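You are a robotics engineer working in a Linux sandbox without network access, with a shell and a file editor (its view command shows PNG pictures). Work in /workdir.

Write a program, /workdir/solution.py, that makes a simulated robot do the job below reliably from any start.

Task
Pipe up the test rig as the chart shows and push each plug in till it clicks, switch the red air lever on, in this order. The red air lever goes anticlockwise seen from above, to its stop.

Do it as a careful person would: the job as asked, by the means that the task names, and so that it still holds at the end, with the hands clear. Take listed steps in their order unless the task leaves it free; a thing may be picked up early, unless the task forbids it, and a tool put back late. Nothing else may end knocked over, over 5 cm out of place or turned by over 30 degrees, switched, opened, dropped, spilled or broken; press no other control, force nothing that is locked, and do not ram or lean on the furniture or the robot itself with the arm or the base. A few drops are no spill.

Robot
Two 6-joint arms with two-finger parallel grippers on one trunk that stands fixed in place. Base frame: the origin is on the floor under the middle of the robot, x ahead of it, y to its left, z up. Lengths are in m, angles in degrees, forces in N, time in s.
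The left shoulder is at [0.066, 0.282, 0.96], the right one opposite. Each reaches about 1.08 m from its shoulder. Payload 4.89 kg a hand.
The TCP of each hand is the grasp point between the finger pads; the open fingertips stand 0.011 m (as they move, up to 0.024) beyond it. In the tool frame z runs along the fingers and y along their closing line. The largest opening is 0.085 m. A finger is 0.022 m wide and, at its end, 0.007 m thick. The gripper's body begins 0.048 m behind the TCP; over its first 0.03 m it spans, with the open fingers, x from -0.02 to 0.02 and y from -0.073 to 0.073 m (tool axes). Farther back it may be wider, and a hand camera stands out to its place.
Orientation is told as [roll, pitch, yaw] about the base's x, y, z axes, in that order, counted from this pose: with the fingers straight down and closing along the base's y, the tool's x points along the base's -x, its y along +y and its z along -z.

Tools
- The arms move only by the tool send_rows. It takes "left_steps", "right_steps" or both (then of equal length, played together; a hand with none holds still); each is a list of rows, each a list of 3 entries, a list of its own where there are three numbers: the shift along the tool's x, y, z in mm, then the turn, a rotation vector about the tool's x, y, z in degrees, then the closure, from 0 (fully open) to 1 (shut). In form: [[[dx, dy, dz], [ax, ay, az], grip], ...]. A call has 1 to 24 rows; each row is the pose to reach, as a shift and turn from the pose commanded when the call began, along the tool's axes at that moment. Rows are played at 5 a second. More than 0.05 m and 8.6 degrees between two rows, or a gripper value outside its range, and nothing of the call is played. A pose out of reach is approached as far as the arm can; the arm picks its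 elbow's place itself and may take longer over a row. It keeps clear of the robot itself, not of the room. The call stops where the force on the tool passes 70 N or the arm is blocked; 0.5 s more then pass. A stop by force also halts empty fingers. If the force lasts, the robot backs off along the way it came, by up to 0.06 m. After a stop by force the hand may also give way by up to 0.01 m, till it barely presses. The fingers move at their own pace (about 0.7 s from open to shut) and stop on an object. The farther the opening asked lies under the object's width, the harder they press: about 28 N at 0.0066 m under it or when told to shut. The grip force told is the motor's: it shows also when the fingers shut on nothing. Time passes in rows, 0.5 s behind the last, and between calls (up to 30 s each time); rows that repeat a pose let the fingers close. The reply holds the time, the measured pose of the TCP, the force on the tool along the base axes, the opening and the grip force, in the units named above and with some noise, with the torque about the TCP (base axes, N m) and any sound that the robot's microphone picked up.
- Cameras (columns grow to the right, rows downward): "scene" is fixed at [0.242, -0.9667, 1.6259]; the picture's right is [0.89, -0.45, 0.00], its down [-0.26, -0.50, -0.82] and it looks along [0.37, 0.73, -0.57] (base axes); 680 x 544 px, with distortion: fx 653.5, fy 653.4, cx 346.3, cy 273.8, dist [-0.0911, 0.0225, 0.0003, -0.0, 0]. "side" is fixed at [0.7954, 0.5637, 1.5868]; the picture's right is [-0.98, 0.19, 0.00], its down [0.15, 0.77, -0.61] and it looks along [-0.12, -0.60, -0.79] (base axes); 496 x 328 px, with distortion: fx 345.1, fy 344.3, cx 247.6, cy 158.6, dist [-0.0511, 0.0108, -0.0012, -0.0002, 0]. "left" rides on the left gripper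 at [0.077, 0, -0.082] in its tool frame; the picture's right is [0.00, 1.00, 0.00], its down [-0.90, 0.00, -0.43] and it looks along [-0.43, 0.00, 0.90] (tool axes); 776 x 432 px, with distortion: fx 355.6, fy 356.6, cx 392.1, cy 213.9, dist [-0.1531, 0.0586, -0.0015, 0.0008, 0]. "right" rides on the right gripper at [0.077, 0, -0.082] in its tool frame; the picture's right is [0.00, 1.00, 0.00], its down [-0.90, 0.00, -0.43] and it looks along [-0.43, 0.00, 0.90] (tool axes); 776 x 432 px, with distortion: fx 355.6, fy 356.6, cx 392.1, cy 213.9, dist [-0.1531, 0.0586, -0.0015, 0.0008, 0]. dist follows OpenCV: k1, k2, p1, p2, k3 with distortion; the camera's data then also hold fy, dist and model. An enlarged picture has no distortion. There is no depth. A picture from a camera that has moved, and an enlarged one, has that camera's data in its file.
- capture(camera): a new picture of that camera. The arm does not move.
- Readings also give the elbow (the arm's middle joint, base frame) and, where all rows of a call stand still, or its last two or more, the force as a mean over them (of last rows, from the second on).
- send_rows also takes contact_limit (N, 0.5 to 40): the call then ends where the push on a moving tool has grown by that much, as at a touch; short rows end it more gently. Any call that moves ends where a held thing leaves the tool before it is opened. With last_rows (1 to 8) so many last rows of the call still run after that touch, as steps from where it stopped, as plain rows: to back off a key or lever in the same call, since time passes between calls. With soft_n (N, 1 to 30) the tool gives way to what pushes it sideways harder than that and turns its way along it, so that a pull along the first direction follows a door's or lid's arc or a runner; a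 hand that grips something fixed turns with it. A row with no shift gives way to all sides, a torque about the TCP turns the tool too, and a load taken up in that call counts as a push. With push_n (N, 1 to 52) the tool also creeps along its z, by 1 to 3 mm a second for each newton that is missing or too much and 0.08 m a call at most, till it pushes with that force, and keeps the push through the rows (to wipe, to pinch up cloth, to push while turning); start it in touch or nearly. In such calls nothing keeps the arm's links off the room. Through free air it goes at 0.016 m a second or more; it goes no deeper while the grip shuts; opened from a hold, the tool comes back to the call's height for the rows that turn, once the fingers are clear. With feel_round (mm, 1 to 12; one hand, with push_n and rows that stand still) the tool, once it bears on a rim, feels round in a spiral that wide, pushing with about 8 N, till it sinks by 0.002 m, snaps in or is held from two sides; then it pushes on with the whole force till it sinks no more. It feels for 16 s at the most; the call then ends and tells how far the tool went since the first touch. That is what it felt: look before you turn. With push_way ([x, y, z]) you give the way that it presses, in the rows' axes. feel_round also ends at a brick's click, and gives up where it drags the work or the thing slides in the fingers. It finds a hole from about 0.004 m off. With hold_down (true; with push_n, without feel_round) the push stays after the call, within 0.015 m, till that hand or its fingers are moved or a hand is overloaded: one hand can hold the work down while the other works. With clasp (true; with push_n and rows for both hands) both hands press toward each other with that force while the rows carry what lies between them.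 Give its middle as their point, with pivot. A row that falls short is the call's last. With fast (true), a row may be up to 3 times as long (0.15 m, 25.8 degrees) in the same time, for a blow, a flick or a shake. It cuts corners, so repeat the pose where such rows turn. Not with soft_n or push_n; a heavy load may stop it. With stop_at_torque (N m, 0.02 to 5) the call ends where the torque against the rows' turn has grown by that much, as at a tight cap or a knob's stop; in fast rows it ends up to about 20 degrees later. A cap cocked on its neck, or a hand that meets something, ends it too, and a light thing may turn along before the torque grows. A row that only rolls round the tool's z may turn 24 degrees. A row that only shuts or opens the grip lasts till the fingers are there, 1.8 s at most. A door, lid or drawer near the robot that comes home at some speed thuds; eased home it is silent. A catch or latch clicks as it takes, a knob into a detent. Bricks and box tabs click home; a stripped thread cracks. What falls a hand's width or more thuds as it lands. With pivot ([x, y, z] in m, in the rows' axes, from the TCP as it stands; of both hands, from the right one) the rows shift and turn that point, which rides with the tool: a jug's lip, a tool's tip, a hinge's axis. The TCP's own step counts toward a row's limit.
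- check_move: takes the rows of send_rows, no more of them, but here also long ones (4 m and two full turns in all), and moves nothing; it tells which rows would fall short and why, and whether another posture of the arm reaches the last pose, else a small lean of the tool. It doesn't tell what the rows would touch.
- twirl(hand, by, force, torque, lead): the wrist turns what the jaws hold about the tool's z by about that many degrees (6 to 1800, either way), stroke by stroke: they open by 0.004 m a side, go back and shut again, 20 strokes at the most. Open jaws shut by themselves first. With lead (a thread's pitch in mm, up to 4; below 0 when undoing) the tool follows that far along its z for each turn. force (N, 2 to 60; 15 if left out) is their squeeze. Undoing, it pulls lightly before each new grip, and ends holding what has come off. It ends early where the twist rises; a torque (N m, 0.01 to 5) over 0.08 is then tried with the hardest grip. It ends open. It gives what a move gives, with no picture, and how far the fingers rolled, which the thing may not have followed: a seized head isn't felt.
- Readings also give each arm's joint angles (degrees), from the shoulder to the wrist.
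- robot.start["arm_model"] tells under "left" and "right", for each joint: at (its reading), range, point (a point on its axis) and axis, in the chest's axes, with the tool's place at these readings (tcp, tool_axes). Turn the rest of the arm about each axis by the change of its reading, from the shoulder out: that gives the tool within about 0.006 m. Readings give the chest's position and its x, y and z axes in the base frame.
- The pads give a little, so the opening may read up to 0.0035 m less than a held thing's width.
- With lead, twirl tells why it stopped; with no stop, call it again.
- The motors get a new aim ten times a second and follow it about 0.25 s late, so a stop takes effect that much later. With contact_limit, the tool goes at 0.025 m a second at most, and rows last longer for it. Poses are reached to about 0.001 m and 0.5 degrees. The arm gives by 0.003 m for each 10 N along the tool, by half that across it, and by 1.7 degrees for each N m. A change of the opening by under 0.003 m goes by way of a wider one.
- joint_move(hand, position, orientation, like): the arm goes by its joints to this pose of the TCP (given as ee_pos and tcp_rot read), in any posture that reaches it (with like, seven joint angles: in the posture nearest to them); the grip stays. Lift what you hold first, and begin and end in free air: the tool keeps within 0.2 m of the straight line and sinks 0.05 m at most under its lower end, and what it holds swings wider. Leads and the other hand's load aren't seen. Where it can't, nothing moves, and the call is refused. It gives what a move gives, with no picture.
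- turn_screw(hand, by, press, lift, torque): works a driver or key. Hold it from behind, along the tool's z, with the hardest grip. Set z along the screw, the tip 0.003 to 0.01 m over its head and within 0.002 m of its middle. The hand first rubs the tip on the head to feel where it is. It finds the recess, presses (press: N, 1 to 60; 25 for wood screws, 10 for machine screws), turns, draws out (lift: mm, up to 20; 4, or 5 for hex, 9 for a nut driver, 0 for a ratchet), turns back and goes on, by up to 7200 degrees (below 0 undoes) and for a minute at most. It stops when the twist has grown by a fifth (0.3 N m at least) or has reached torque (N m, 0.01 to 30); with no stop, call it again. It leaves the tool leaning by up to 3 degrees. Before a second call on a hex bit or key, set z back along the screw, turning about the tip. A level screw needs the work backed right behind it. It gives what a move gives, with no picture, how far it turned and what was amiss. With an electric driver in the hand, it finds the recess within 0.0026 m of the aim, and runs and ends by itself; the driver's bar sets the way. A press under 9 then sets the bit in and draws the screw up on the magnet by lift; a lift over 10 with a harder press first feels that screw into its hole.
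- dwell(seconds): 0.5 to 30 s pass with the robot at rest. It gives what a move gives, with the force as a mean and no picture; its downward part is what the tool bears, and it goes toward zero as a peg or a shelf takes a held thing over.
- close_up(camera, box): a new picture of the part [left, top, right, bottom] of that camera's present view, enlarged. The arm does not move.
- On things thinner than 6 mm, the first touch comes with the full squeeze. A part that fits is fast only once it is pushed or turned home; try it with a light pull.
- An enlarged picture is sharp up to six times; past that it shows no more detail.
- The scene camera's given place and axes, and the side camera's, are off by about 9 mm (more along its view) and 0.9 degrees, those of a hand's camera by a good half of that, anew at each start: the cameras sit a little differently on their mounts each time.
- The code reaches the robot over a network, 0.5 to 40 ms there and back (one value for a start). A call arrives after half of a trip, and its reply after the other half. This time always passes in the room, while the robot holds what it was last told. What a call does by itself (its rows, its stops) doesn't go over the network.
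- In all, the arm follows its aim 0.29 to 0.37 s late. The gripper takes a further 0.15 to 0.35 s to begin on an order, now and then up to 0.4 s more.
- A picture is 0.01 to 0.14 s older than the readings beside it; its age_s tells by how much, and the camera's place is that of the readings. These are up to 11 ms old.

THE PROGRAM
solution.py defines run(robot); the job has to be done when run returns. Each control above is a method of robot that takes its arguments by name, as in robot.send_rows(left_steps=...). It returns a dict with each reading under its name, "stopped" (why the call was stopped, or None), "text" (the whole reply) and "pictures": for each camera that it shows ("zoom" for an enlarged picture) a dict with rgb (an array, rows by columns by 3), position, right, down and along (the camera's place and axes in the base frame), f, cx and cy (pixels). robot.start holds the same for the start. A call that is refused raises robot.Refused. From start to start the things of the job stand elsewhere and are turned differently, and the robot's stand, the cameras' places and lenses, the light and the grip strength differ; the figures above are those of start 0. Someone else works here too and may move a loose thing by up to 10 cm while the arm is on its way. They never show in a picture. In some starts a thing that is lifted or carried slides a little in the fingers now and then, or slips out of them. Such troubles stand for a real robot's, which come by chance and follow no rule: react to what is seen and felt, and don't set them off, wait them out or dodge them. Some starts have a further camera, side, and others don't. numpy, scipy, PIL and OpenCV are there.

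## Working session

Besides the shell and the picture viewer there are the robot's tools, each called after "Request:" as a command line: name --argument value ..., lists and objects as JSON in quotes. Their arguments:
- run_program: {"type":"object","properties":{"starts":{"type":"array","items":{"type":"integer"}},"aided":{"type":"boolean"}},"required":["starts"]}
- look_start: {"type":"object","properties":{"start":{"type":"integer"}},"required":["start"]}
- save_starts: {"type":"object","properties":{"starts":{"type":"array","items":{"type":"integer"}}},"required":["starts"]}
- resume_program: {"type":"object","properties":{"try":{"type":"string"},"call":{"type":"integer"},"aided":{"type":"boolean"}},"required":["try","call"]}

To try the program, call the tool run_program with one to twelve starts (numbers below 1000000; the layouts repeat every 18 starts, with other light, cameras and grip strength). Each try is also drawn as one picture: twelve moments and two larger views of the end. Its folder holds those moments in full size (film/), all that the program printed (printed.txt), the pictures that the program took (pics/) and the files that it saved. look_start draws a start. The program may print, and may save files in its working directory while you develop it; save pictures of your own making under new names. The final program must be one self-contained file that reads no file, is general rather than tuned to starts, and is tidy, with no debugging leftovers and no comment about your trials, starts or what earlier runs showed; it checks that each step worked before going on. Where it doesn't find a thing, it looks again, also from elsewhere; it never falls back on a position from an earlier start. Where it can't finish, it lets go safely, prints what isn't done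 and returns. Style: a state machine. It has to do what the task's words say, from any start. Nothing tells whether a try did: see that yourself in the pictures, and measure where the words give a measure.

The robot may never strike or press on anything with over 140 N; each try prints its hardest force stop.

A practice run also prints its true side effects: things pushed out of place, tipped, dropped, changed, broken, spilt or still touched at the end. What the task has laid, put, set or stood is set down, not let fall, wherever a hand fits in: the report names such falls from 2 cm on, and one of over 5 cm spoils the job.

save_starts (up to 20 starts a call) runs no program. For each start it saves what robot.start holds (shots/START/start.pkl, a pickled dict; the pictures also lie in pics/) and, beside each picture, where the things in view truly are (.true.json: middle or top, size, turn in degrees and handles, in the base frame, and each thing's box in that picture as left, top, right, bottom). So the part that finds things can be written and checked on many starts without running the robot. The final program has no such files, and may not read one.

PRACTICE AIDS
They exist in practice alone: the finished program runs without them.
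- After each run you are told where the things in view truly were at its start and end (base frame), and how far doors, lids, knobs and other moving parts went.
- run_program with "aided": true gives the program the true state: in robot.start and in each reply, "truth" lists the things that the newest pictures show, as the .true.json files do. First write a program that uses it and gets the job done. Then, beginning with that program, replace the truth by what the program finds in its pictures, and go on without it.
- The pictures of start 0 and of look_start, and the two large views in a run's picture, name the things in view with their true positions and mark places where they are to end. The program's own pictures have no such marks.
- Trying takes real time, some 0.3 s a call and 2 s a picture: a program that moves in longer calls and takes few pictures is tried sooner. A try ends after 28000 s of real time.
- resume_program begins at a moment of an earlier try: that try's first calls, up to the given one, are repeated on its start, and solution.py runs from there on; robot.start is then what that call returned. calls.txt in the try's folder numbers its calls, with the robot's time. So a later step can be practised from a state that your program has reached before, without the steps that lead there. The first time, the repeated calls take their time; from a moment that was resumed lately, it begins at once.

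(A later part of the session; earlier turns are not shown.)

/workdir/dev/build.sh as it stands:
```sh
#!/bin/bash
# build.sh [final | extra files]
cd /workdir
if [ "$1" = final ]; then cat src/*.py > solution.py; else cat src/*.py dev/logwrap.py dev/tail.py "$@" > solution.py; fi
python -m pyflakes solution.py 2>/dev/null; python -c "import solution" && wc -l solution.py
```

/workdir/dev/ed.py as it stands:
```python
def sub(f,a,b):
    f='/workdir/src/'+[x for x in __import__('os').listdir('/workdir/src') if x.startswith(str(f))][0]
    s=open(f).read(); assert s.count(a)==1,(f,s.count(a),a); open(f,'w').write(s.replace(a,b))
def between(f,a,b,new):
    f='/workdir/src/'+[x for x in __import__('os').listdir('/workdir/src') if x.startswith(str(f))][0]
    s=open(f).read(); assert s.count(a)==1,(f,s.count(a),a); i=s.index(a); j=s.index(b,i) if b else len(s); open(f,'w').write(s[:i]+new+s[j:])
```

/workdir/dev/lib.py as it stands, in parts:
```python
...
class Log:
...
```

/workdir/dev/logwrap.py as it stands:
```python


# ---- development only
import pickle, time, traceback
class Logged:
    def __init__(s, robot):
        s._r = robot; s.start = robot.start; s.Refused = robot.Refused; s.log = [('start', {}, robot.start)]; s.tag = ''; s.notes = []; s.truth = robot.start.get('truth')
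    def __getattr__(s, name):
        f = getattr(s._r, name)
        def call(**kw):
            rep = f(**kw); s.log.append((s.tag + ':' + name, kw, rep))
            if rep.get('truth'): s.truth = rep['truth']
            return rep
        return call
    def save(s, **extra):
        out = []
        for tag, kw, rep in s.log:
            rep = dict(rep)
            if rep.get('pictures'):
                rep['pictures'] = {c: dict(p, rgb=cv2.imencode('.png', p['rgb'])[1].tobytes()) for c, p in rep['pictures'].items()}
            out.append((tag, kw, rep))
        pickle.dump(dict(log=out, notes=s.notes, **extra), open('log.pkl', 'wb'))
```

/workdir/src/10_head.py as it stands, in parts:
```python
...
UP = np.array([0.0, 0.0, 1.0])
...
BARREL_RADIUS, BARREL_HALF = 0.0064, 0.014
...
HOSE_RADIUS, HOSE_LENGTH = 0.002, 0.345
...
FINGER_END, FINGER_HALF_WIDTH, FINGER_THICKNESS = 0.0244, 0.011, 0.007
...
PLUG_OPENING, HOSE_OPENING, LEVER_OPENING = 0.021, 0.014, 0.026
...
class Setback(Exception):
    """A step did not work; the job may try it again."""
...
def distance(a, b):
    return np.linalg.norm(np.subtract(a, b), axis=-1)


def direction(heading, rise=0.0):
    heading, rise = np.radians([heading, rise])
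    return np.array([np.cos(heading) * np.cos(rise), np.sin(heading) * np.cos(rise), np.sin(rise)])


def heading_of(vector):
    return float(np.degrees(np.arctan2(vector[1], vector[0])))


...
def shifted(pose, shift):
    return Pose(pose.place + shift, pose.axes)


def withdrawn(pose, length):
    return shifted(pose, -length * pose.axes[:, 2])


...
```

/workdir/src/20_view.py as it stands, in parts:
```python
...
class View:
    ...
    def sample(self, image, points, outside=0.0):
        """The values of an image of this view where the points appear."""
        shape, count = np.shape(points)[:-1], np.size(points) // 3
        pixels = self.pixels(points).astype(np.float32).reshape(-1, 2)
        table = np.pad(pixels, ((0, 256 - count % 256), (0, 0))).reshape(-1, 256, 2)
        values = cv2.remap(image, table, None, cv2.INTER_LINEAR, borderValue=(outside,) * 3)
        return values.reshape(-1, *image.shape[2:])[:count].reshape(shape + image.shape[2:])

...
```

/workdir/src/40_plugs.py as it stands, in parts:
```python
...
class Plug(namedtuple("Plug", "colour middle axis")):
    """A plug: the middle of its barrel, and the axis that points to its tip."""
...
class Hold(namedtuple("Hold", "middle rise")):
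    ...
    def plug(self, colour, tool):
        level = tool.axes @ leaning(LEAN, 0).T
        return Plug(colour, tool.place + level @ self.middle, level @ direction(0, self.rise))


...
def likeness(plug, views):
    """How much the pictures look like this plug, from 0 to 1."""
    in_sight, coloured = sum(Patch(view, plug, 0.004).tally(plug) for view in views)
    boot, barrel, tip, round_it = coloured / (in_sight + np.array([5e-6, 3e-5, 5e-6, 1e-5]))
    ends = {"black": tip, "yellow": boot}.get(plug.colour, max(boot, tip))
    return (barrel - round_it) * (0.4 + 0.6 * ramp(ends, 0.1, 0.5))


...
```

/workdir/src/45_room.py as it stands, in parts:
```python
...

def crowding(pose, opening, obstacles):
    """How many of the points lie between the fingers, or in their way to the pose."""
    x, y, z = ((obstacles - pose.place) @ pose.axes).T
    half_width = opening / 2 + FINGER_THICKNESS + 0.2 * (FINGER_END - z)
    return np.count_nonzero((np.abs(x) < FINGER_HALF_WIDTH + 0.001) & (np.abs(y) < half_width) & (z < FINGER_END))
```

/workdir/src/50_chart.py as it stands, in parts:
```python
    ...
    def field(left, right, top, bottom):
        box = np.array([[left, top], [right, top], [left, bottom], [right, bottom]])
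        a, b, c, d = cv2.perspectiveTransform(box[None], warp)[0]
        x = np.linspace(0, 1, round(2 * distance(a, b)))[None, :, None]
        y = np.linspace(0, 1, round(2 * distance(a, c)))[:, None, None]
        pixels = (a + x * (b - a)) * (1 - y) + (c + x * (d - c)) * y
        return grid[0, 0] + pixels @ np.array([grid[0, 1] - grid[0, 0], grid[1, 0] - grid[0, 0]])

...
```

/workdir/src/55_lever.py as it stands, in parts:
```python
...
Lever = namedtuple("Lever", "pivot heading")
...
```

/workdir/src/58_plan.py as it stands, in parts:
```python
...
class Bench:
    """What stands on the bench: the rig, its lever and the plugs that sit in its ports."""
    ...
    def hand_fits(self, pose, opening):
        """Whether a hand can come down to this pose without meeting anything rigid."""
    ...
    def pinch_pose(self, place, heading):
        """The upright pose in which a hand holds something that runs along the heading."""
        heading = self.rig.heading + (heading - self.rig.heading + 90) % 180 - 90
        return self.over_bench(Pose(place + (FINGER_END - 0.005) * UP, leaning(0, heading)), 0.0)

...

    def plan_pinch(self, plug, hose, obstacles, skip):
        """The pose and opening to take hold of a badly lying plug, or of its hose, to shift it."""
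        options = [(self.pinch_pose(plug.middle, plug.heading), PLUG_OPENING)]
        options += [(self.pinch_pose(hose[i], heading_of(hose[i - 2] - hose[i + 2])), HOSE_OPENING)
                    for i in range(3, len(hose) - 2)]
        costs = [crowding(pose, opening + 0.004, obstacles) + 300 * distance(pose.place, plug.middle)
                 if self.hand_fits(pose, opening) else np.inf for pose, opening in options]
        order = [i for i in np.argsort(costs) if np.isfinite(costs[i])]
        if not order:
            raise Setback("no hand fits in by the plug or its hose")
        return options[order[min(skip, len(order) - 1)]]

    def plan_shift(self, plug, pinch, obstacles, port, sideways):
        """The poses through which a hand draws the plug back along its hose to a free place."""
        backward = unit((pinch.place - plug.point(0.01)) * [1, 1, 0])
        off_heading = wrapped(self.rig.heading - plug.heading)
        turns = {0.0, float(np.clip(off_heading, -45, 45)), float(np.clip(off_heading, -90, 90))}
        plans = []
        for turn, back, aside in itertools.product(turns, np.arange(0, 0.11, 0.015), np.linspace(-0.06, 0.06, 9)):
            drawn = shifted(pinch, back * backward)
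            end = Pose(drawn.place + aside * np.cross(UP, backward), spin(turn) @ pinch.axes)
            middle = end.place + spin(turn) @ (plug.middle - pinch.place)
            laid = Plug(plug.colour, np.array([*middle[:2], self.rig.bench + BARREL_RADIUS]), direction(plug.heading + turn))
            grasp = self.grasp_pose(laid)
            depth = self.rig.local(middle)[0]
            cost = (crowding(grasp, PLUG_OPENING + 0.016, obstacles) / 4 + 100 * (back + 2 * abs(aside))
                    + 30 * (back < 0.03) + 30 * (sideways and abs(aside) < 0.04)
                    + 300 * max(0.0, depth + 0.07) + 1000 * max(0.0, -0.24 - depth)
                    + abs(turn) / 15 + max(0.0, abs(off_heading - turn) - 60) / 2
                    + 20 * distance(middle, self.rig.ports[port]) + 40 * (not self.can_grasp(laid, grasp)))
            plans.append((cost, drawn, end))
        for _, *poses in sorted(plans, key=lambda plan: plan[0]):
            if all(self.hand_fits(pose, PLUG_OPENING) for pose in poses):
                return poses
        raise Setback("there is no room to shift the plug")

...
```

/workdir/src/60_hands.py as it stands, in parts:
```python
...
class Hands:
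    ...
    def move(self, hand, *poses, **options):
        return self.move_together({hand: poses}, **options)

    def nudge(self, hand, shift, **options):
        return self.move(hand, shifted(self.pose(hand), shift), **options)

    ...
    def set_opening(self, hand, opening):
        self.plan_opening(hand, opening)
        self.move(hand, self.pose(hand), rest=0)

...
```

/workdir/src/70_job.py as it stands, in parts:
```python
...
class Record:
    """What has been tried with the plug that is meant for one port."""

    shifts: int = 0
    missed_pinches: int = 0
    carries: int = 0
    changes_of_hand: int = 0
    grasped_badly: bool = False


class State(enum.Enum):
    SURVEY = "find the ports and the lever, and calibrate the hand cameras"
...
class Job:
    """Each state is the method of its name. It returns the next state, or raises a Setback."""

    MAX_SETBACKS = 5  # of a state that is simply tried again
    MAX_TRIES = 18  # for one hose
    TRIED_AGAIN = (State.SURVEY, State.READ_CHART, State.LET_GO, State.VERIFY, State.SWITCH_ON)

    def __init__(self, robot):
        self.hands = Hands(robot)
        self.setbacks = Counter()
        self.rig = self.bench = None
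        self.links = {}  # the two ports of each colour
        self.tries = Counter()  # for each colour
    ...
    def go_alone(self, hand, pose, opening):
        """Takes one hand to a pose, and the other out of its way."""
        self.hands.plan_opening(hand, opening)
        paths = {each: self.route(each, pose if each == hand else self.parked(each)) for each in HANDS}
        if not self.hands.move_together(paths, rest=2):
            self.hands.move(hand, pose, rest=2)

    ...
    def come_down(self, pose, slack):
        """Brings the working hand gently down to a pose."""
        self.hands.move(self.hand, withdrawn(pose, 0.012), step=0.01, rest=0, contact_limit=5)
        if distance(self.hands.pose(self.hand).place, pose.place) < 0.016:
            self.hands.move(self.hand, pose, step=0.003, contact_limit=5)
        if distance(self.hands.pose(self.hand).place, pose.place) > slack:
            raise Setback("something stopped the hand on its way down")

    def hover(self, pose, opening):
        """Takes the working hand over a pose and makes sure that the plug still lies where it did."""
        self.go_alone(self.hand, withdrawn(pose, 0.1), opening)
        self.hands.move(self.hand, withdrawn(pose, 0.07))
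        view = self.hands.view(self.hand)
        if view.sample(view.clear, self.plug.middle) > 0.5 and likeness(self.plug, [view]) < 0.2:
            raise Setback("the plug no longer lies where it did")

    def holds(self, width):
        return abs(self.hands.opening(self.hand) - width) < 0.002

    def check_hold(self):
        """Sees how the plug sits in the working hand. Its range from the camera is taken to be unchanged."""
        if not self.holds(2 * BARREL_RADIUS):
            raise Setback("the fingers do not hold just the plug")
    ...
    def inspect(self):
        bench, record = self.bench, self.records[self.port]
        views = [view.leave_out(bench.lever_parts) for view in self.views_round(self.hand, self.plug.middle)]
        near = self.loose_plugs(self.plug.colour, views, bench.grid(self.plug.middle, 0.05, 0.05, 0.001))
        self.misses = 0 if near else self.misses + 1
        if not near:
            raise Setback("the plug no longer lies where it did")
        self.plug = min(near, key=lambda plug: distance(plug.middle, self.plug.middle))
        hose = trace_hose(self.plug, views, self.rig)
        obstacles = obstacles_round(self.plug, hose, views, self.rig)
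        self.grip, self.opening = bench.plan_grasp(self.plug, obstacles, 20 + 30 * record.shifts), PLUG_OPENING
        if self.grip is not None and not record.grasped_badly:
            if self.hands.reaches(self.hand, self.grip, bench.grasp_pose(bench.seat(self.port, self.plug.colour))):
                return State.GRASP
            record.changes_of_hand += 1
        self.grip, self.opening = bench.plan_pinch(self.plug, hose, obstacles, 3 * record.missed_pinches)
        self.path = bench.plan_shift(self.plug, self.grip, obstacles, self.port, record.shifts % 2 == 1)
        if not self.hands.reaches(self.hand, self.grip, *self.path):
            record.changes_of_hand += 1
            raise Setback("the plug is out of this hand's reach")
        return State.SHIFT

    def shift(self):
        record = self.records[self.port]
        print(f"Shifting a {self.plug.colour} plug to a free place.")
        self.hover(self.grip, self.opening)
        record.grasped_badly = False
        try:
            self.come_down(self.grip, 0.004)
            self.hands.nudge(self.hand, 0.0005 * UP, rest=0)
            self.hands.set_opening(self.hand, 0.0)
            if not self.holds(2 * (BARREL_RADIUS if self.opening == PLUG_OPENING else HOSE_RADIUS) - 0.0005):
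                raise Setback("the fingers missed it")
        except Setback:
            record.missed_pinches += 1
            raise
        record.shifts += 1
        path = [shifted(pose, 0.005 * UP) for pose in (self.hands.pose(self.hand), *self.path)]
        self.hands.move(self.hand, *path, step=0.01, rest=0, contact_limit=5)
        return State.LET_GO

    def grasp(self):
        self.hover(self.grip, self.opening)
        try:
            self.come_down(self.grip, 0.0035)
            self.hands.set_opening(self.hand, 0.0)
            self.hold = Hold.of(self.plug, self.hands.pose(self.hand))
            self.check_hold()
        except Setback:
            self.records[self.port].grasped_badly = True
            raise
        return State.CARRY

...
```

View /workdir/tmp/s.png

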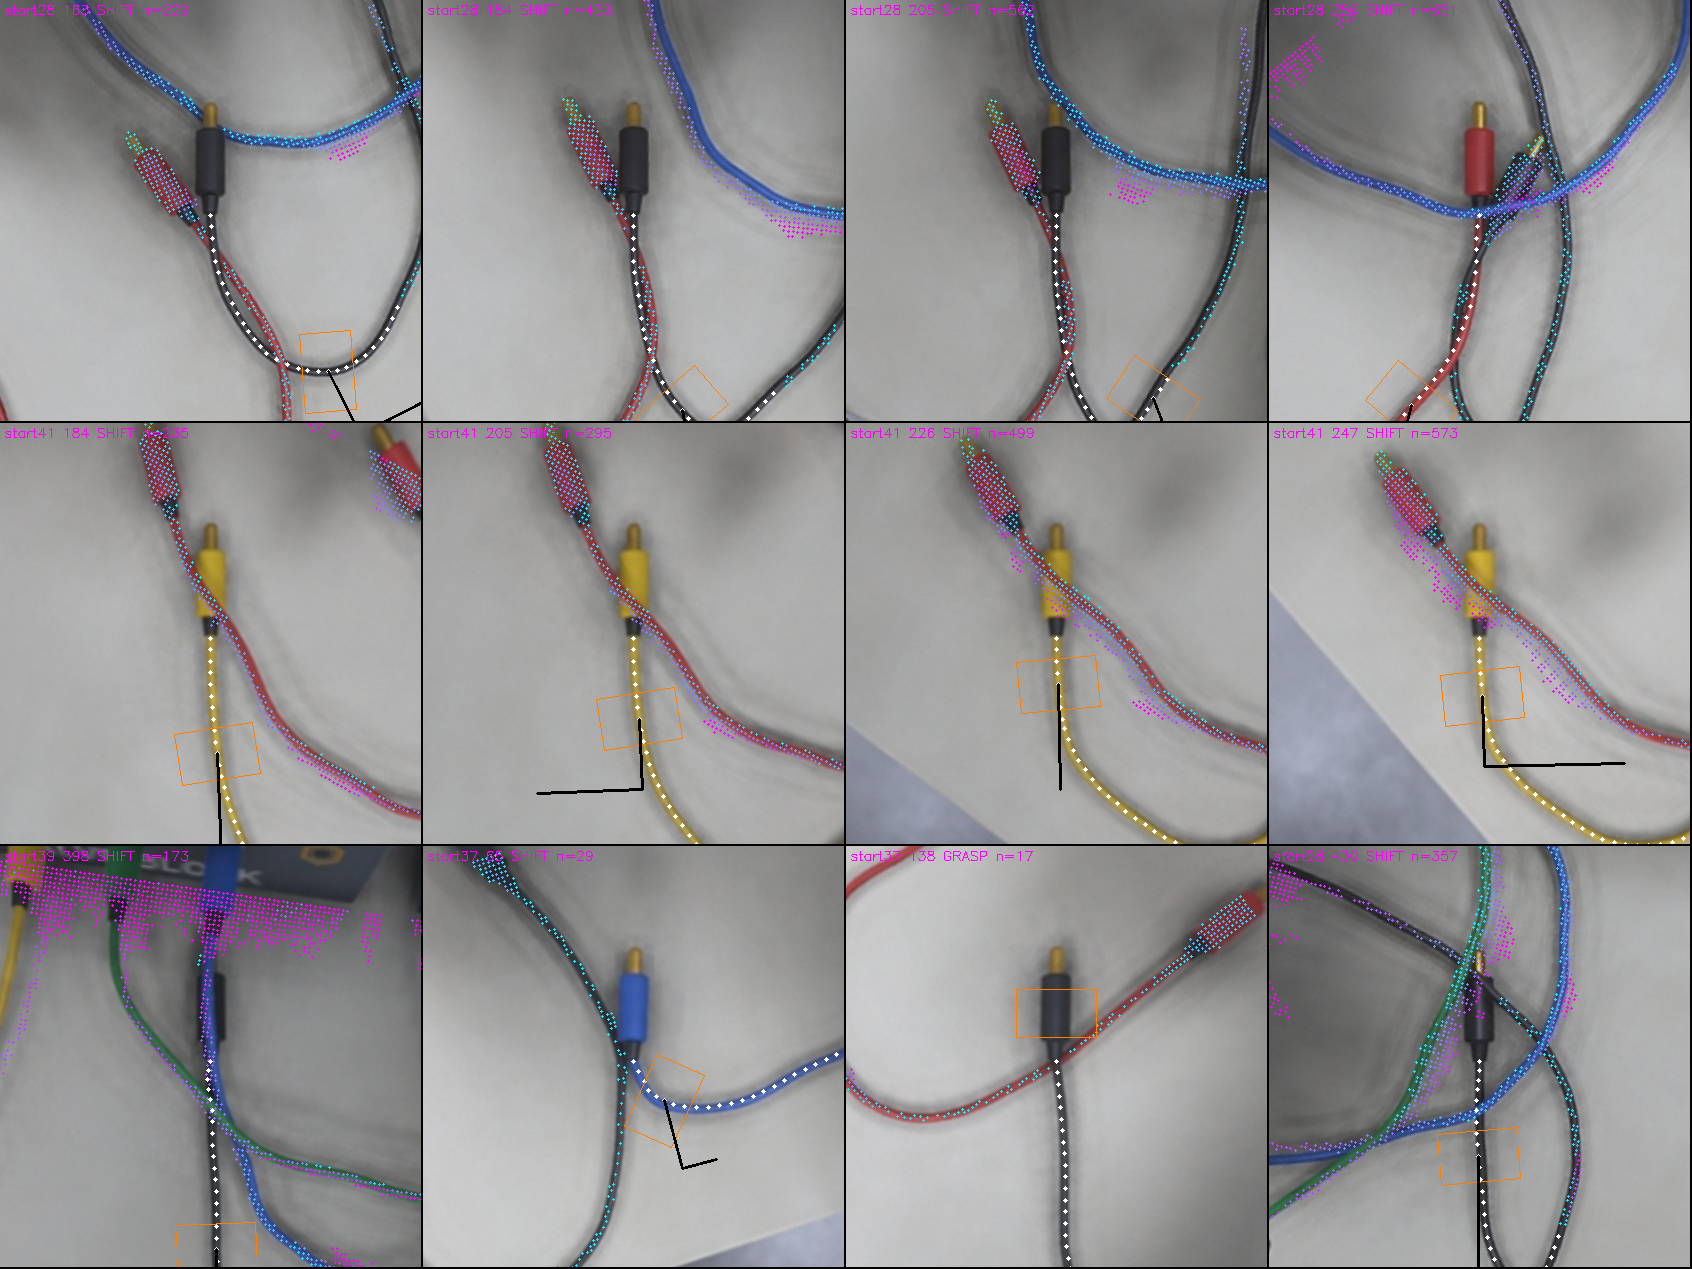

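```bash
cd /workdir; python - <<'E'
exec(open('dev/ed.py').read())
sub(70,'''    missed_pinches: int = 0
''','')
sub(70,'''    grasped_badly: bool = False
''','''    grasped_badly: bool = False
    failed_pinches: list = dataclasses.field(default_factory=list)
    unseen_at: list = dataclasses.field(default_factory=list)
''')
sub(70,'MAX_TRIES = 18','MAX_TRIES = 24')
between(70,'    def hover(','    def holds(','''    def hover(self, pose, opening):
        """Takes the working hand over a pose and makes sure that the plug still lies where it did.

        A plug that was found again where it had seemed gone is only hidden from here.
        """
        self.go_alone(self.hand, withdrawn(pose, 0.1), opening)
        self.hands.move(self.hand, withdrawn(pose, 0.07))
        view, unseen_at = self.hands.view(self.hand), self.records[self.port].unseen_at
        is_hidden = view.sample(view.clear, self.plug.middle) < 0.5 or count_near(self.plug.middle, unseen_at, 0.004)
        if not is_hidden and likeness(self.plug, [view]) < 0.2:
            unseen_at.append(self.plug.middle)
            raise Setback("the plug is not to be seen where it lay")

''')
sub(70,'obstacles, 3 * record.missed_pinches)','obstacles, record.failed_pinches)')
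between(70,'        record.grasped_badly = False\n','    def grasp(self)','''        record.grasped_badly = False
        try:
            self.come_down(self.grip, 0.004)
            self.hands.nudge(self.hand, 0.0005 * UP, rest=0)
            self.hands.set_opening(self.hand, 0.0)
            if not self.holds(2 * (BARREL_RADIUS if self.opening == PLUG_OPENING else HOSE_RADIUS) - 0.0005):
                raise Setback("the fingers missed it")
            record.shifts += 1
            path = [shifted(pose, 0.005 * UP) for pose in (self.hands.pose(self.hand), *self.path)]
            if not self.hands.move(self.hand, *path, step=0.01, rest=0, contact_limit=5):
                raise Setback("it did not come all the way")
        except Setback:
            record.failed_pinches.append(self.grip.place)
            raise
        return State.LET_GO

''')
sub(10,'''def direction(''','''def count_near(place, others, reach):
    return sum(distance(place, other) < reach for other in others)


def direction(''')
between(58,'    def plan_pinch(','    def plan_shift(','''    def plan_pinch(self, plug, hose, obstacles, failed_places):
        """The pose and opening to take hold of a badly lying plug, or of its hose, to shift it."""
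        options = [(self.pinch_pose(plug.middle, plug.heading), PLUG_OPENING)]
        options += [(self.pinch_pose(hose[i], heading_of(hose[i - 2] - hose[i + 2])), HOSE_OPENING)
                    for i in range(3, len(hose) - 2)]
        options = [option for option in options if self.hand_fits(*option)]
        if not options:
            raise Setback("no hand fits in by the plug or its hose")

        def cost(option):
            pose, opening = option
            return (crowding(pose, opening + 0.004, obstacles) + crowding(pose, opening, obstacles, margin=0.01) / 4
                    + 300 * distance(pose.place, plug.middle) + 60 * count_near(pose.place, failed_places, 0.018))

        return min(options, key=cost)

''')
between(45,'def crowding(',None,'''def crowding(pose, opening, obstacles, margin=0.001):
    """How many of the points lie between the fingers, or in their way to the pose."""
    x, y, z = ((obstacles - pose.place) @ pose.axes).T
    half_width = opening / 2 + FINGER_THICKNESS + 0.2 * (FINGER_END - z)
    return np.count_nonzero((np.abs(x) < FINGER_HALF_WIDTH + margin) & (np.abs(y) < half_width) & (z < FINGER_END))


''')
E
dev/build.sh; cat > tmp/p1.py <<'E'
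exec(open('/workdir/dev/lib.py').read())
for run in [r for r in sorted(os.listdir('runs')) if r>='009']:
    L=Log(run); N=L.d['notes']; b=Bench(L.rig,Lever(*L.d['lever'][:2])); out=[]
    for n in N:
        if n[1]=='state' and n[2][0]=='SHIFT':
            i=n[0]; p=Plug(*n[2][3]); hose=[m for m in N if m[1]=='trace_hose' and m[0]<=i][-1][2]; obs=[m for m in N if m[1]=='obstacles_round' and m[0]<=i][-1][2]
            g,o=b.plan_pinch(p,hose,obs,[]); out.append((i,round(1000*distance(n[2][4][0][:2],p.middle[:2])),round(1000*distance(g.place[:2],p.middle[:2]))))
    print(run,out)
E
python tmp/p1.py
```

```text
1502 solution.py
009_start22 [(142, 120, 123), (183, 110, 113), (204, 87, 92)]
009_start28 [(142, 62, 127), (163, 102, 105), (184, 108, 115), (205, 109, 112), (253, 108, 112), (274, 37, 37), (430, 63, 73), (451, 37, 42)]
009_start30 [(200, 81, 81)]
009_start32 []
009_start36 [(164, 108, 113), (185, 82, 87)]
009_start37 [(65, 41, 47), (156, 0, 0), (200, 66, 71), (221, 47, 57), (350, 92, 92)]
009_start38 [(92, 37, 42), (143, 55, 55), (164, 56, 56), (185, 60, 60), (206, 55, 55), (284, 62, 62), (362, 0, 0), (437, 143, 143)]
009_start39 [(398, 103, 103), (412, 103, 103), (426, 103, 103), (447, 100, 100), (491, 46, 51)]
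009_start41 [(184, 72, 72), (205, 57, 57), (226, 42, 47), (247, 47, 52), (322, 76, 76), (398, 0, 0)]
009_start42 []
009_start45 [(119, 52, 57), (163, 91, 91), (210, 92, 96), (394, 76, 81)]
009_start47 [(142, 76, 86), (163, 72, 81), (207, 87, 87), (412, 71, 81)]
```

```bash
cd /workdir; cat > dev/inject.py <<'E'
def dev_setup(job):
    done=set(); H=job.hands
    def once(k):
        if len(job.bench.seated)==k and k not in done: done.add(k); print('INJECT',k); return True
    bp=job.before_port; off=[np.zeros(3)]
    job.before_port=lambda gap,lift=0.0: shifted(bp(gap,lift),off[0])
    ch=job.check_hold; n=[0]
    def check_hold():
        ch(); n[0]+=1; off[0]=np.zeros(3)
        if H.robot.tag=='INSERT':
            if once(0): off[0]=np.array([0,0.003,0])
            if once(1): off[0]=np.array([0,-0.001,0.003])
            if once(2): off[0]=np.array([0,0.005,-0.005])
            if once(4): H.set_opening(job.hand,0.021); H.set_opening(job.hand,0.0)
    job.check_hold=check_hold
    ph=job.push_home
    def push_home(travel):
        if once(3): H.set_opening(job.hand,0.021); raise Setback('injected: left half in')
        ph(travel)
    job.push_home=push_home
    rel=job.release
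    def release():
        if H.robot.tag=='INSERT' and once(6):
            H.nudge(job.hand,-0.04*job.rig.inward,step=0.004,contact_limit=40); print('pulled',H.readings['text'][-400:], H.sounds)
            H.nudge(job.hand,-0.03*UP,step=0.01,contact_limit=5)
        rel()
    job.release=release
    g=job.grasp
    def grasp():
        if once(7): d=np.array([-0.02,0.04,0]); job.plug=job.plug._replace(middle=job.plug.middle+d); job.grip=shifted(job.grip,d)
        return g()
    job.grasp=grasp
    mv=H.move; lv=[0]
    def move(hand,*poses,**o):
        if H.robot.tag=='SWITCH_ON' and len(poses)==18 and lv[0]==0: lv[0]=1; print('INJECT lever'); return mv(hand,*poses[:8],**o)
        if lv[0]==1 and len(poses)>18: lv[0]=2; return False
        return mv(hand,*poses,**o)
    H.move=move
E
dev/build.sh dev/inject.py
```

```text
1540 solution.py
```

Request:
run_program --starts '[32,39,42,43]' --aided true

```text
start 32: the program ran to its end; ended at 876 s after 506 calls; force stops 0; side effects: none; picture: runs/010_start32/film.png
truly, at the start (base frame, m): yellow hose middle [0.717, 0.282, 0.743]; yellow plug middle [0.835, 0.308, 0.746], turned -105.0 degrees; yellow plug middle [0.807, 0.201, 0.746], turned -104.0 degrees; red hose middle [0.675, 0.164, 0.743]; red plug middle [0.768, 0.241, 0.747], turned -77.0 degrees; red plug middle [0.791, 0.133, 0.746], turned -78.0 degrees; black hose middle [0.703, 0.012, 0.743]; black plug middle [0.807, 0.073, 0.746], turned -87.0 degrees; black plug middle [0.813, -0.037, 0.746], turned -87.0 degrees; blue hose middle [0.615, -0.173, 0.743]; blue plug middle [0.728, -0.132, 0.746], turned -97.0 degrees; blue plug middle [0.714, -0.241, 0.746], turned -97.0 degrees; green hose middle [0.691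, -0.386, 0.743]; green plug middle [0.803, -0.342, 0.746], turned -95.0 degrees; green plug middle [0.792, -0.451, 0.746], turned -95.0 degrees; red air lever middle [0.88, 0.296, 0.798], turned to 0.0 degrees (shut 0.0, open 90.0)
truly, at the end (base frame, m): yellow hose middle [0.762, 0.087, 0.76]; yellow plug middle [0.863, 0.176, 0.779], turned -90.0 degrees; yellow plug middle [0.863, -0.004, 0.78], turned -90.0 degrees; red hose middle [0.763, 0.092, 0.76]; red plug middle [0.863, 0.124, 0.78], turned -90.0 degrees; red plug middle [0.863, 0.032, 0.78], turned -90.0 degrees; black hose middle [0.758, -0.151, 0.76]; black plug middle [0.863, -0.112, 0.78], turned -90.0 degrees; black plug middle [0.863, -0.19, 0.78], turned -90.0 degrees; blue hose middle [0.765, -0.173, 0.759]; blue plug middle [0.863, -0.076, 0.78], turned -90.0 degrees; blue plug middle [0.863, -0.271, 0.78], turned -90.0 degrees; green hose middle [0.783, -0.178, 0.77]; green plug middle [0.863, -0.04, 0.78], turned -90.0 degrees; green plug middle [0.863, -0.319, 0.78], turned -91.0 degrees; red air lever middle [0.854, 0.27, 0.798], turned to 90.0 degrees (shut 0.0, open 90.0)
truly, parts that move: red air lever turns from 0 (shut) to 90 (open) degrees: 0 at the start, 0 to 90 on the way, 90 at the end
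The chart joins these ports, counted from the right: {'red': [7, 8], 'yellow': [6, 9], 'green': [0, 5], 'blue': [1, 4], 'black': [2, 3]}
INJECT 0
A blue plug clicked into port 4.
INJECT 1
A blue plug clicked into port 1.
INJECT 2
A black plug clicked into port 2.
INJECT 3
Could not push it in till it clicks: injected: left half in.
Could not look closely at that plug and at what lies round it: the plug no longer lies where it did.
Could not take the plug: the plug does not sit well in the fingers.
Shifting a black plug to a free place.
A black plug clicked into port 3.
INJECT 4
Could not push it in till it clicks: it slipped out.
A red plug clicked into port 7.
A red plug clicked into port 8.
INJECT 6
pulled tact_force: [-0.2, 0.3, 0.0]
right_ft_torque: [0.01, 0.0, 0.04]
right_gripper_width: 0.0849
right_gripper_force: 0.0
right_joint angles: [-23.6, 0.2, 0.0, 106.3, 111.4, 87.9, -23.6]
right_elbow: [0.0642, -0.4155, 1.3845]
left joints allow a turn about the tool's z of: [180.0, -160.0]
chest position: [0.0002, 0.0001, 0.9601]
chest axes: [[1.0, 0.0, 0.0], [0.0, 1.0, 0.0], [0.0, 0.0, 1.0]]
heard: pop Counter({'snap': 6, 'pop': 1})
The red plug has come out of port 8.
A red plug clicked into port 8.
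A yellow plug clicked into port 6.
INJECT 7
Could not take the plug: the plug is not to be seen where it lay.
A yellow plug clicked into port 9.
A green plug clicked into port 5.
A green plug clicked into port 0.
INJECT lever
Could not turn the air lever to its stop: it has turned by 29 degrees and is not at its stop.
The air lever has turned by 91 degrees to its stop.
Done: the rig is piped up and the air is on.
real 1197 sim 876.4

start 39: the program ran to its end; ended at 830 s after 467 calls; force stops 0; side effects: none; picture: runs/010_start39/film.png
truly, at the start (base frame, m): yellow hose middle [0.724, 0.279, 0.743]; yellow plug middle [0.824, 0.348, 0.746], turned -83.0 degrees; yellow plug middle [0.838, 0.238, 0.746], turned -83.0 degrees; red hose middle [0.713, 0.026, 0.743]; red plug middle [0.827, 0.062, 0.746], turned -100.0 degrees; red plug middle [0.81, -0.046, 0.746], turned -99.0 degrees; black hose middle [0.645, 0.059, 0.744]; black plug middle [0.745, 0.126, 0.746], turned -83.0 degrees; black plug middle [0.758, 0.018, 0.746], turned -83.0 degrees; blue hose middle [0.557, -0.109, 0.739]; blue plug middle [0.673, -0.08, 0.746], turned -103.0 degrees; blue plug middle [0.649, -0.187, 0.746], turned -103.0 degrees; green hose middle [0.668, -0.414, 0.743]; green plug middle [0.752, -0.327, 0.746], turned -71.0 degrees; green plug middle [0.787, -0.431, 0.746], turned -71.0 degrees; red air lever middle [0.88, 0.296, 0.798], turned to 0.0 degrees (shut 0.0, open 90.0)
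truly, at the end (base frame, m): yellow hose middle [0.762, 0.085, 0.764]; yellow plug middle [0.863, 0.176, 0.78], turned -90.0 degrees; yellow plug middle [0.863, -0.004, 0.78], turned -90.0 degrees; red hose middle [0.758, 0.081, 0.76]; red plug middle [0.863, 0.124, 0.78], turned -90.0 degrees; red plug middle [0.863, 0.032, 0.78], turned -90.0 degrees; black hose middle [0.758, -0.151, 0.759]; black plug middle [0.863, -0.112, 0.78], turned -90.0 degrees; black plug middle [0.863, -0.19, 0.78], turned -90.0 degrees; blue hose middle [0.764, -0.175, 0.763]; blue plug middle [0.863, -0.076, 0.78], turned -90.0 degrees; blue plug middle [0.863, -0.271, 0.78], turned -90.0 degrees; green hose middle [0.783, -0.179, 0.77]; green plug middle [0.863, -0.04, 0.78], turned -90.0 degrees; green plug middle [0.863, -0.319, 0.78], turned -90.0 degrees; red air lever middle [0.854, 0.27, 0.798], turned to 90.0 degrees (shut 0.0, open 90.0)
truly, parts that move: red air lever turns from 0 (shut) to 90 (open) degrees: 0 at the start, 0 to 90 on the way, 90 at the end
The chart joins these ports, counted from the right: {'red': [7, 8], 'yellow': [6, 9], 'green': [0, 5], 'blue': [1, 4], 'black': [2, 3]}
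INJECT 0
A black plug clicked into port 2.
INJECT 1
A black plug clicked into port 3.
INJECT 2
A red plug clicked into port 8.
INJECT 3
Could not push it in till it clicks: injected: left half in.
A red plug clicked into port 7.
INJECT 4
Could not push it in till it clicks: it slipped out.
A blue plug clicked into port 1.
A blue plug clicked into port 4.
INJECT 6
pulled ct_force: [0.1, -0.1, -0.4]
right_ft_torque: [-0.03, -0.03, -0.02]
right_gripper_width: 0.0129
right_gripper_force: 40.6
right_joint angles: [17.0, 50.7, 0.0, 76.4, 147.4, 95.9, 15.8]
right_elbow: [0.3718, -0.3167, 1.2283]
right joints allow a turn about the tool's z of: [160.0, -190.0]
chest position: [0.0, 0.0001, 0.9599]
chest axes: [[1.0, 0.0, 0.0], [0.0, 1.0, 0.0], [0.0, 0.0, 1.0]]
heard: pop Counter({'snap': 6, 'pop': 1})
The blue plug has come out of port 4.
A blue plug clicked into port 4.
A yellow plug clicked into port 6.
INJECT 7
Could not take the plug: the plug is not to be seen where it lay.
A yellow plug clicked into port 9.
Could not bring it before its port: it slipped out.
A green plug clicked into port 5.
A green plug clicked into port 0.
INJECT lever
Could not turn the air lever to its stop: it has turned by 29 degrees and is not at its stop.
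The air lever has turned by 91 degrees to its stop.
Done: the rig is piped up and the air is on.
real 1164 sim 829.7

start 42: the program ran to its end; ended at 812 s after 460 calls; force stops 0; side effects: none; picture: runs/010_start42/film.png
truly, at the start (base frame, m): yellow hose middle [0.656, 0.329, 0.743]; yellow plug middle [0.776, 0.316, 0.746], turned -123.0 degrees; yellow plug middle [0.716, 0.224, 0.746], turned -123.0 degrees; red hose middle [0.698, 0.108, 0.743]; red plug middle [0.793, 0.181, 0.746], turned -80.0 degrees; red plug middle [0.813, 0.072, 0.746], turned -80.0 degrees; black hose middle [0.6, 0.082, 0.743]; black plug middle [0.708, 0.134, 0.747], turned -93.0 degrees; black plug middle [0.706, 0.024, 0.746], turned -91.0 degrees; blue hose middle [0.625, -0.108, 0.743]; blue plug middle [0.725, -0.042, 0.746], turned -84.0 degrees; blue plug middle [0.737, -0.152, 0.746], turned -84.0 degrees; green hose middle [0.586, -0.256, 0.742]; green plug middle [0.69, -0.197, 0.746], turned -87.0 degrees; green plug middle [0.695, -0.306, 0.746], turned -87.0 degrees; red air lever middle [0.88, 0.296, 0.798], turned to 0.0 degrees (shut 0.0, open 90.0)
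truly, at the end (base frame, m): yellow hose middle [0.762, 0.084, 0.763]; yellow plug middle [0.863, 0.176, 0.779], turned -89.0 degrees; yellow plug middle [0.863, -0.004, 0.78], turned -90.0 degrees; red hose middle [0.758, 0.081, 0.76]; red plug middle [0.863, 0.124, 0.78], turned -90.0 degrees; red plug middle [0.863, 0.032, 0.78], turned -90.0 degrees; black hose middle [0.757, -0.152, 0.76]; black plug middle [0.863, -0.112, 0.78], turned -90.0 degrees; black plug middle [0.862, -0.19, 0.779], turned -90.0 degrees; blue hose middle [0.766, -0.173, 0.759]; blue plug middle [0.863, -0.076, 0.78], turned -90.0 degrees; blue plug middle [0.863, -0.271, 0.78], turned -90.0 degrees; green hose middle [0.783, -0.178, 0.769]; green plug middle [0.863, -0.04, 0.78], turned -90.0 degrees; green plug middle [0.863, -0.319, 0.78], turned -90.0 degrees; red air lever middle [0.854, 0.27, 0.798], turned to 90.0 degrees (shut 0.0, open 90.0)
truly, parts that move: red air lever turns from 0 (shut) to 90 (open) degrees: 0 at the start, 0 to 90 on the way, 90 at the end
The chart joins these ports, counted from the right: {'red': [7, 8], 'yellow': [6, 9], 'green': [0, 5], 'blue': [1, 4], 'black': [2, 3]}
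INJECT 0
A blue plug clicked into port 1.
INJECT 1
A blue plug clicked into port 4.
INJECT 2
A black plug clicked into port 2.
INJECT 3
Could not push it in till it clicks: injected: left half in.
A black plug clicked into port 3.
INJECT 4
Could not push it in till it clicks: it slipped out.
A red plug clicked into port 7.
A red plug clicked into port 8.
INJECT 6
pulled ct_force: [0.7, 0.1, 0.0]
right_ft_torque: [0.03, -0.01, 0.01]
right_gripper_width: 0.0855
right_gripper_force: 0.1
right_joint angles: [-23.6, 0.6, 0.0, 105.9, 111.1, 87.7, -23.3]
right_elbow: [0.0651, -0.4162, 1.3867]
left joints allow a turn about the tool's z of: [180.0, -160.0]
chest position: [-0.0001, 0.0001, 0.9601]
chest axes: [[1.0, 0.0, 0.0], [0.0, 1.0, 0.0], [0.0, 0.0, 1.0]]
heard: pop Counter({'snap': 6, 'pop': 1})
The red plug has come out of port 8.
A red plug clicked into port 8.
A green plug clicked into port 5.
INJECT 7
Could not take the plug: the plug is not to be seen where it lay.
A green plug clicked into port 0.
A yellow plug clicked into port 6.
A yellow plug clicked into port 9.
INJECT lever
Could not turn the air lever to its stop: it has turned by 28 degrees and is not at its stop.
The air lever has turned by 91 degrees to its stop.
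Done: the rig is piped up and the air is on.
real 1155 sim 811.6

start 43: the program ran to its end; ended at 870 s after 493 calls; force stops 0; side effects: none; picture: runs/010_start43/film.png
truly, at the start (base frame, m): yellow hose middle [0.654, 0.247, 0.743]; yellow plug middle [0.747, 0.324, 0.746], turned -78.0 degrees; yellow plug middle [0.771, 0.216, 0.746], turned -78.0 degrees; red hose middle [0.681, 0.079, 0.743]; red plug middle [0.775, 0.153, 0.746], turned -79.0 degrees; red plug middle [0.796, 0.045, 0.746], turned -79.0 degrees; black hose middle [0.644, -0.073, 0.744]; black plug middle [0.728, 0.013, 0.746], turned -71.0 degrees; black plug middle [0.764, -0.091, 0.746], turned -72.0 degrees; blue hose middle [0.696, -0.15, 0.743]; blue plug middle [0.816, -0.137, 0.746], turned -111.0 degrees; blue plug middle [0.777, -0.24, 0.746], turned -111.0 degrees; green hose middle [0.574, -0.306, 0.74]; green plug middle [0.694, -0.312, 0.746], turned -120.0 degrees; green plug middle [0.64, -0.407, 0.746], turned -120.0 degrees; red air lever middle [0.88, 0.296, 0.798], turned to 0.0 degrees (shut 0.0, open 90.0)
truly, at the end (base frame, m): yellow hose middle [0.762, 0.085, 0.763]; yellow plug middle [0.863, 0.176, 0.78], turned -91.0 degrees; yellow plug middle [0.863, -0.004, 0.78], turned -90.0 degrees; red hose middle [0.758, 0.081, 0.76]; red plug middle [0.863, 0.124, 0.78], turned -90.0 degrees; red plug middle [0.863, 0.032, 0.78], turned -90.0 degrees; black hose middle [0.759, -0.144, 0.759]; black plug middle [0.863, -0.112, 0.779], turned -91.0 degrees; black plug middle [0.863, -0.19, 0.78], turned -90.0 degrees; blue hose middle [0.765, -0.174, 0.762]; blue plug middle [0.863, -0.076, 0.78], turned -90.0 degrees; blue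 plug middle [0.863, -0.271, 0.78], turned -90.0 degrees; green hose middle [0.783, -0.178, 0.769]; green plug middle [0.863, -0.04, 0.78], turned -90.0 degrees; green plug middle [0.863, -0.319, 0.78], turned -90.0 degrees; red air lever middle [0.854, 0.27, 0.798], turned to 90.0 degrees (shut 0.0, open 90.0)
truly, parts that move: red air lever turns from 0 (shut) to 90 (open) degrees: 0 at the start, 0 to 90 on the way, 90 at the end
The chart joins these ports, counted from the right: {'red': [7, 8], 'yellow': [6, 9], 'green': [0, 5], 'blue': [1, 4], 'black': [2, 3]}
INJECT 0
A black plug clicked into port 2.
INJECT 1
A black plug clicked into port 3.
INJECT 2
A red plug clicked into port 7.
INJECT 3
Could not push it in till it clicks: injected: left half in.
A red plug clicked into port 8.
Shifting a blue plug to a free place.
INJECT 4
Could not push it in till it clicks: it slipped out.
Could not push it in till it clicks: the plug does not sit well in the fingers.
A blue plug clicked into port 4.
A blue plug clicked into port 1.
INJECT 6
pulled _contact_force: [-0.1, 0.1, 0.0]
right_ft_torque: [-0.01, -0.01, 0.0]
right_gripper_width: 0.0129
right_gripper_force: 33.2
right_joint angles: [1.2, 43.8, 0.0, 90.0, 153.9, 90.2, 1.3]
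right_elbow: [0.3559, -0.4065, 1.2669]
right joints allow a turn about the tool's z of: [170.0, -170.0]
chest position: [0.0, -0.0001, 0.96]
chest axes: [[1.0, 0.0, 0.0], [0.0, 1.0, 0.0], [0.0, 0.0, 1.0]]
heard: pop Counter({'snap': 6, 'pop': 1})
The blue plug has come out of port 1.
A blue plug clicked into port 1.
A yellow plug clicked into port 6.
INJECT 7
Could not take the plug: the plug is not to be seen where it lay.
A yellow plug clicked into port 9.
A green plug clicked into port 5.
A green plug clicked into port 0.
INJECT lever
Could not turn the air lever to its stop: it has turned by 28 degrees and is not at its stop.
The air lever has turned by 89 degrees to its stop.
Done: the rig is piped up and the air is on.
real 1197 sim 869.7
```

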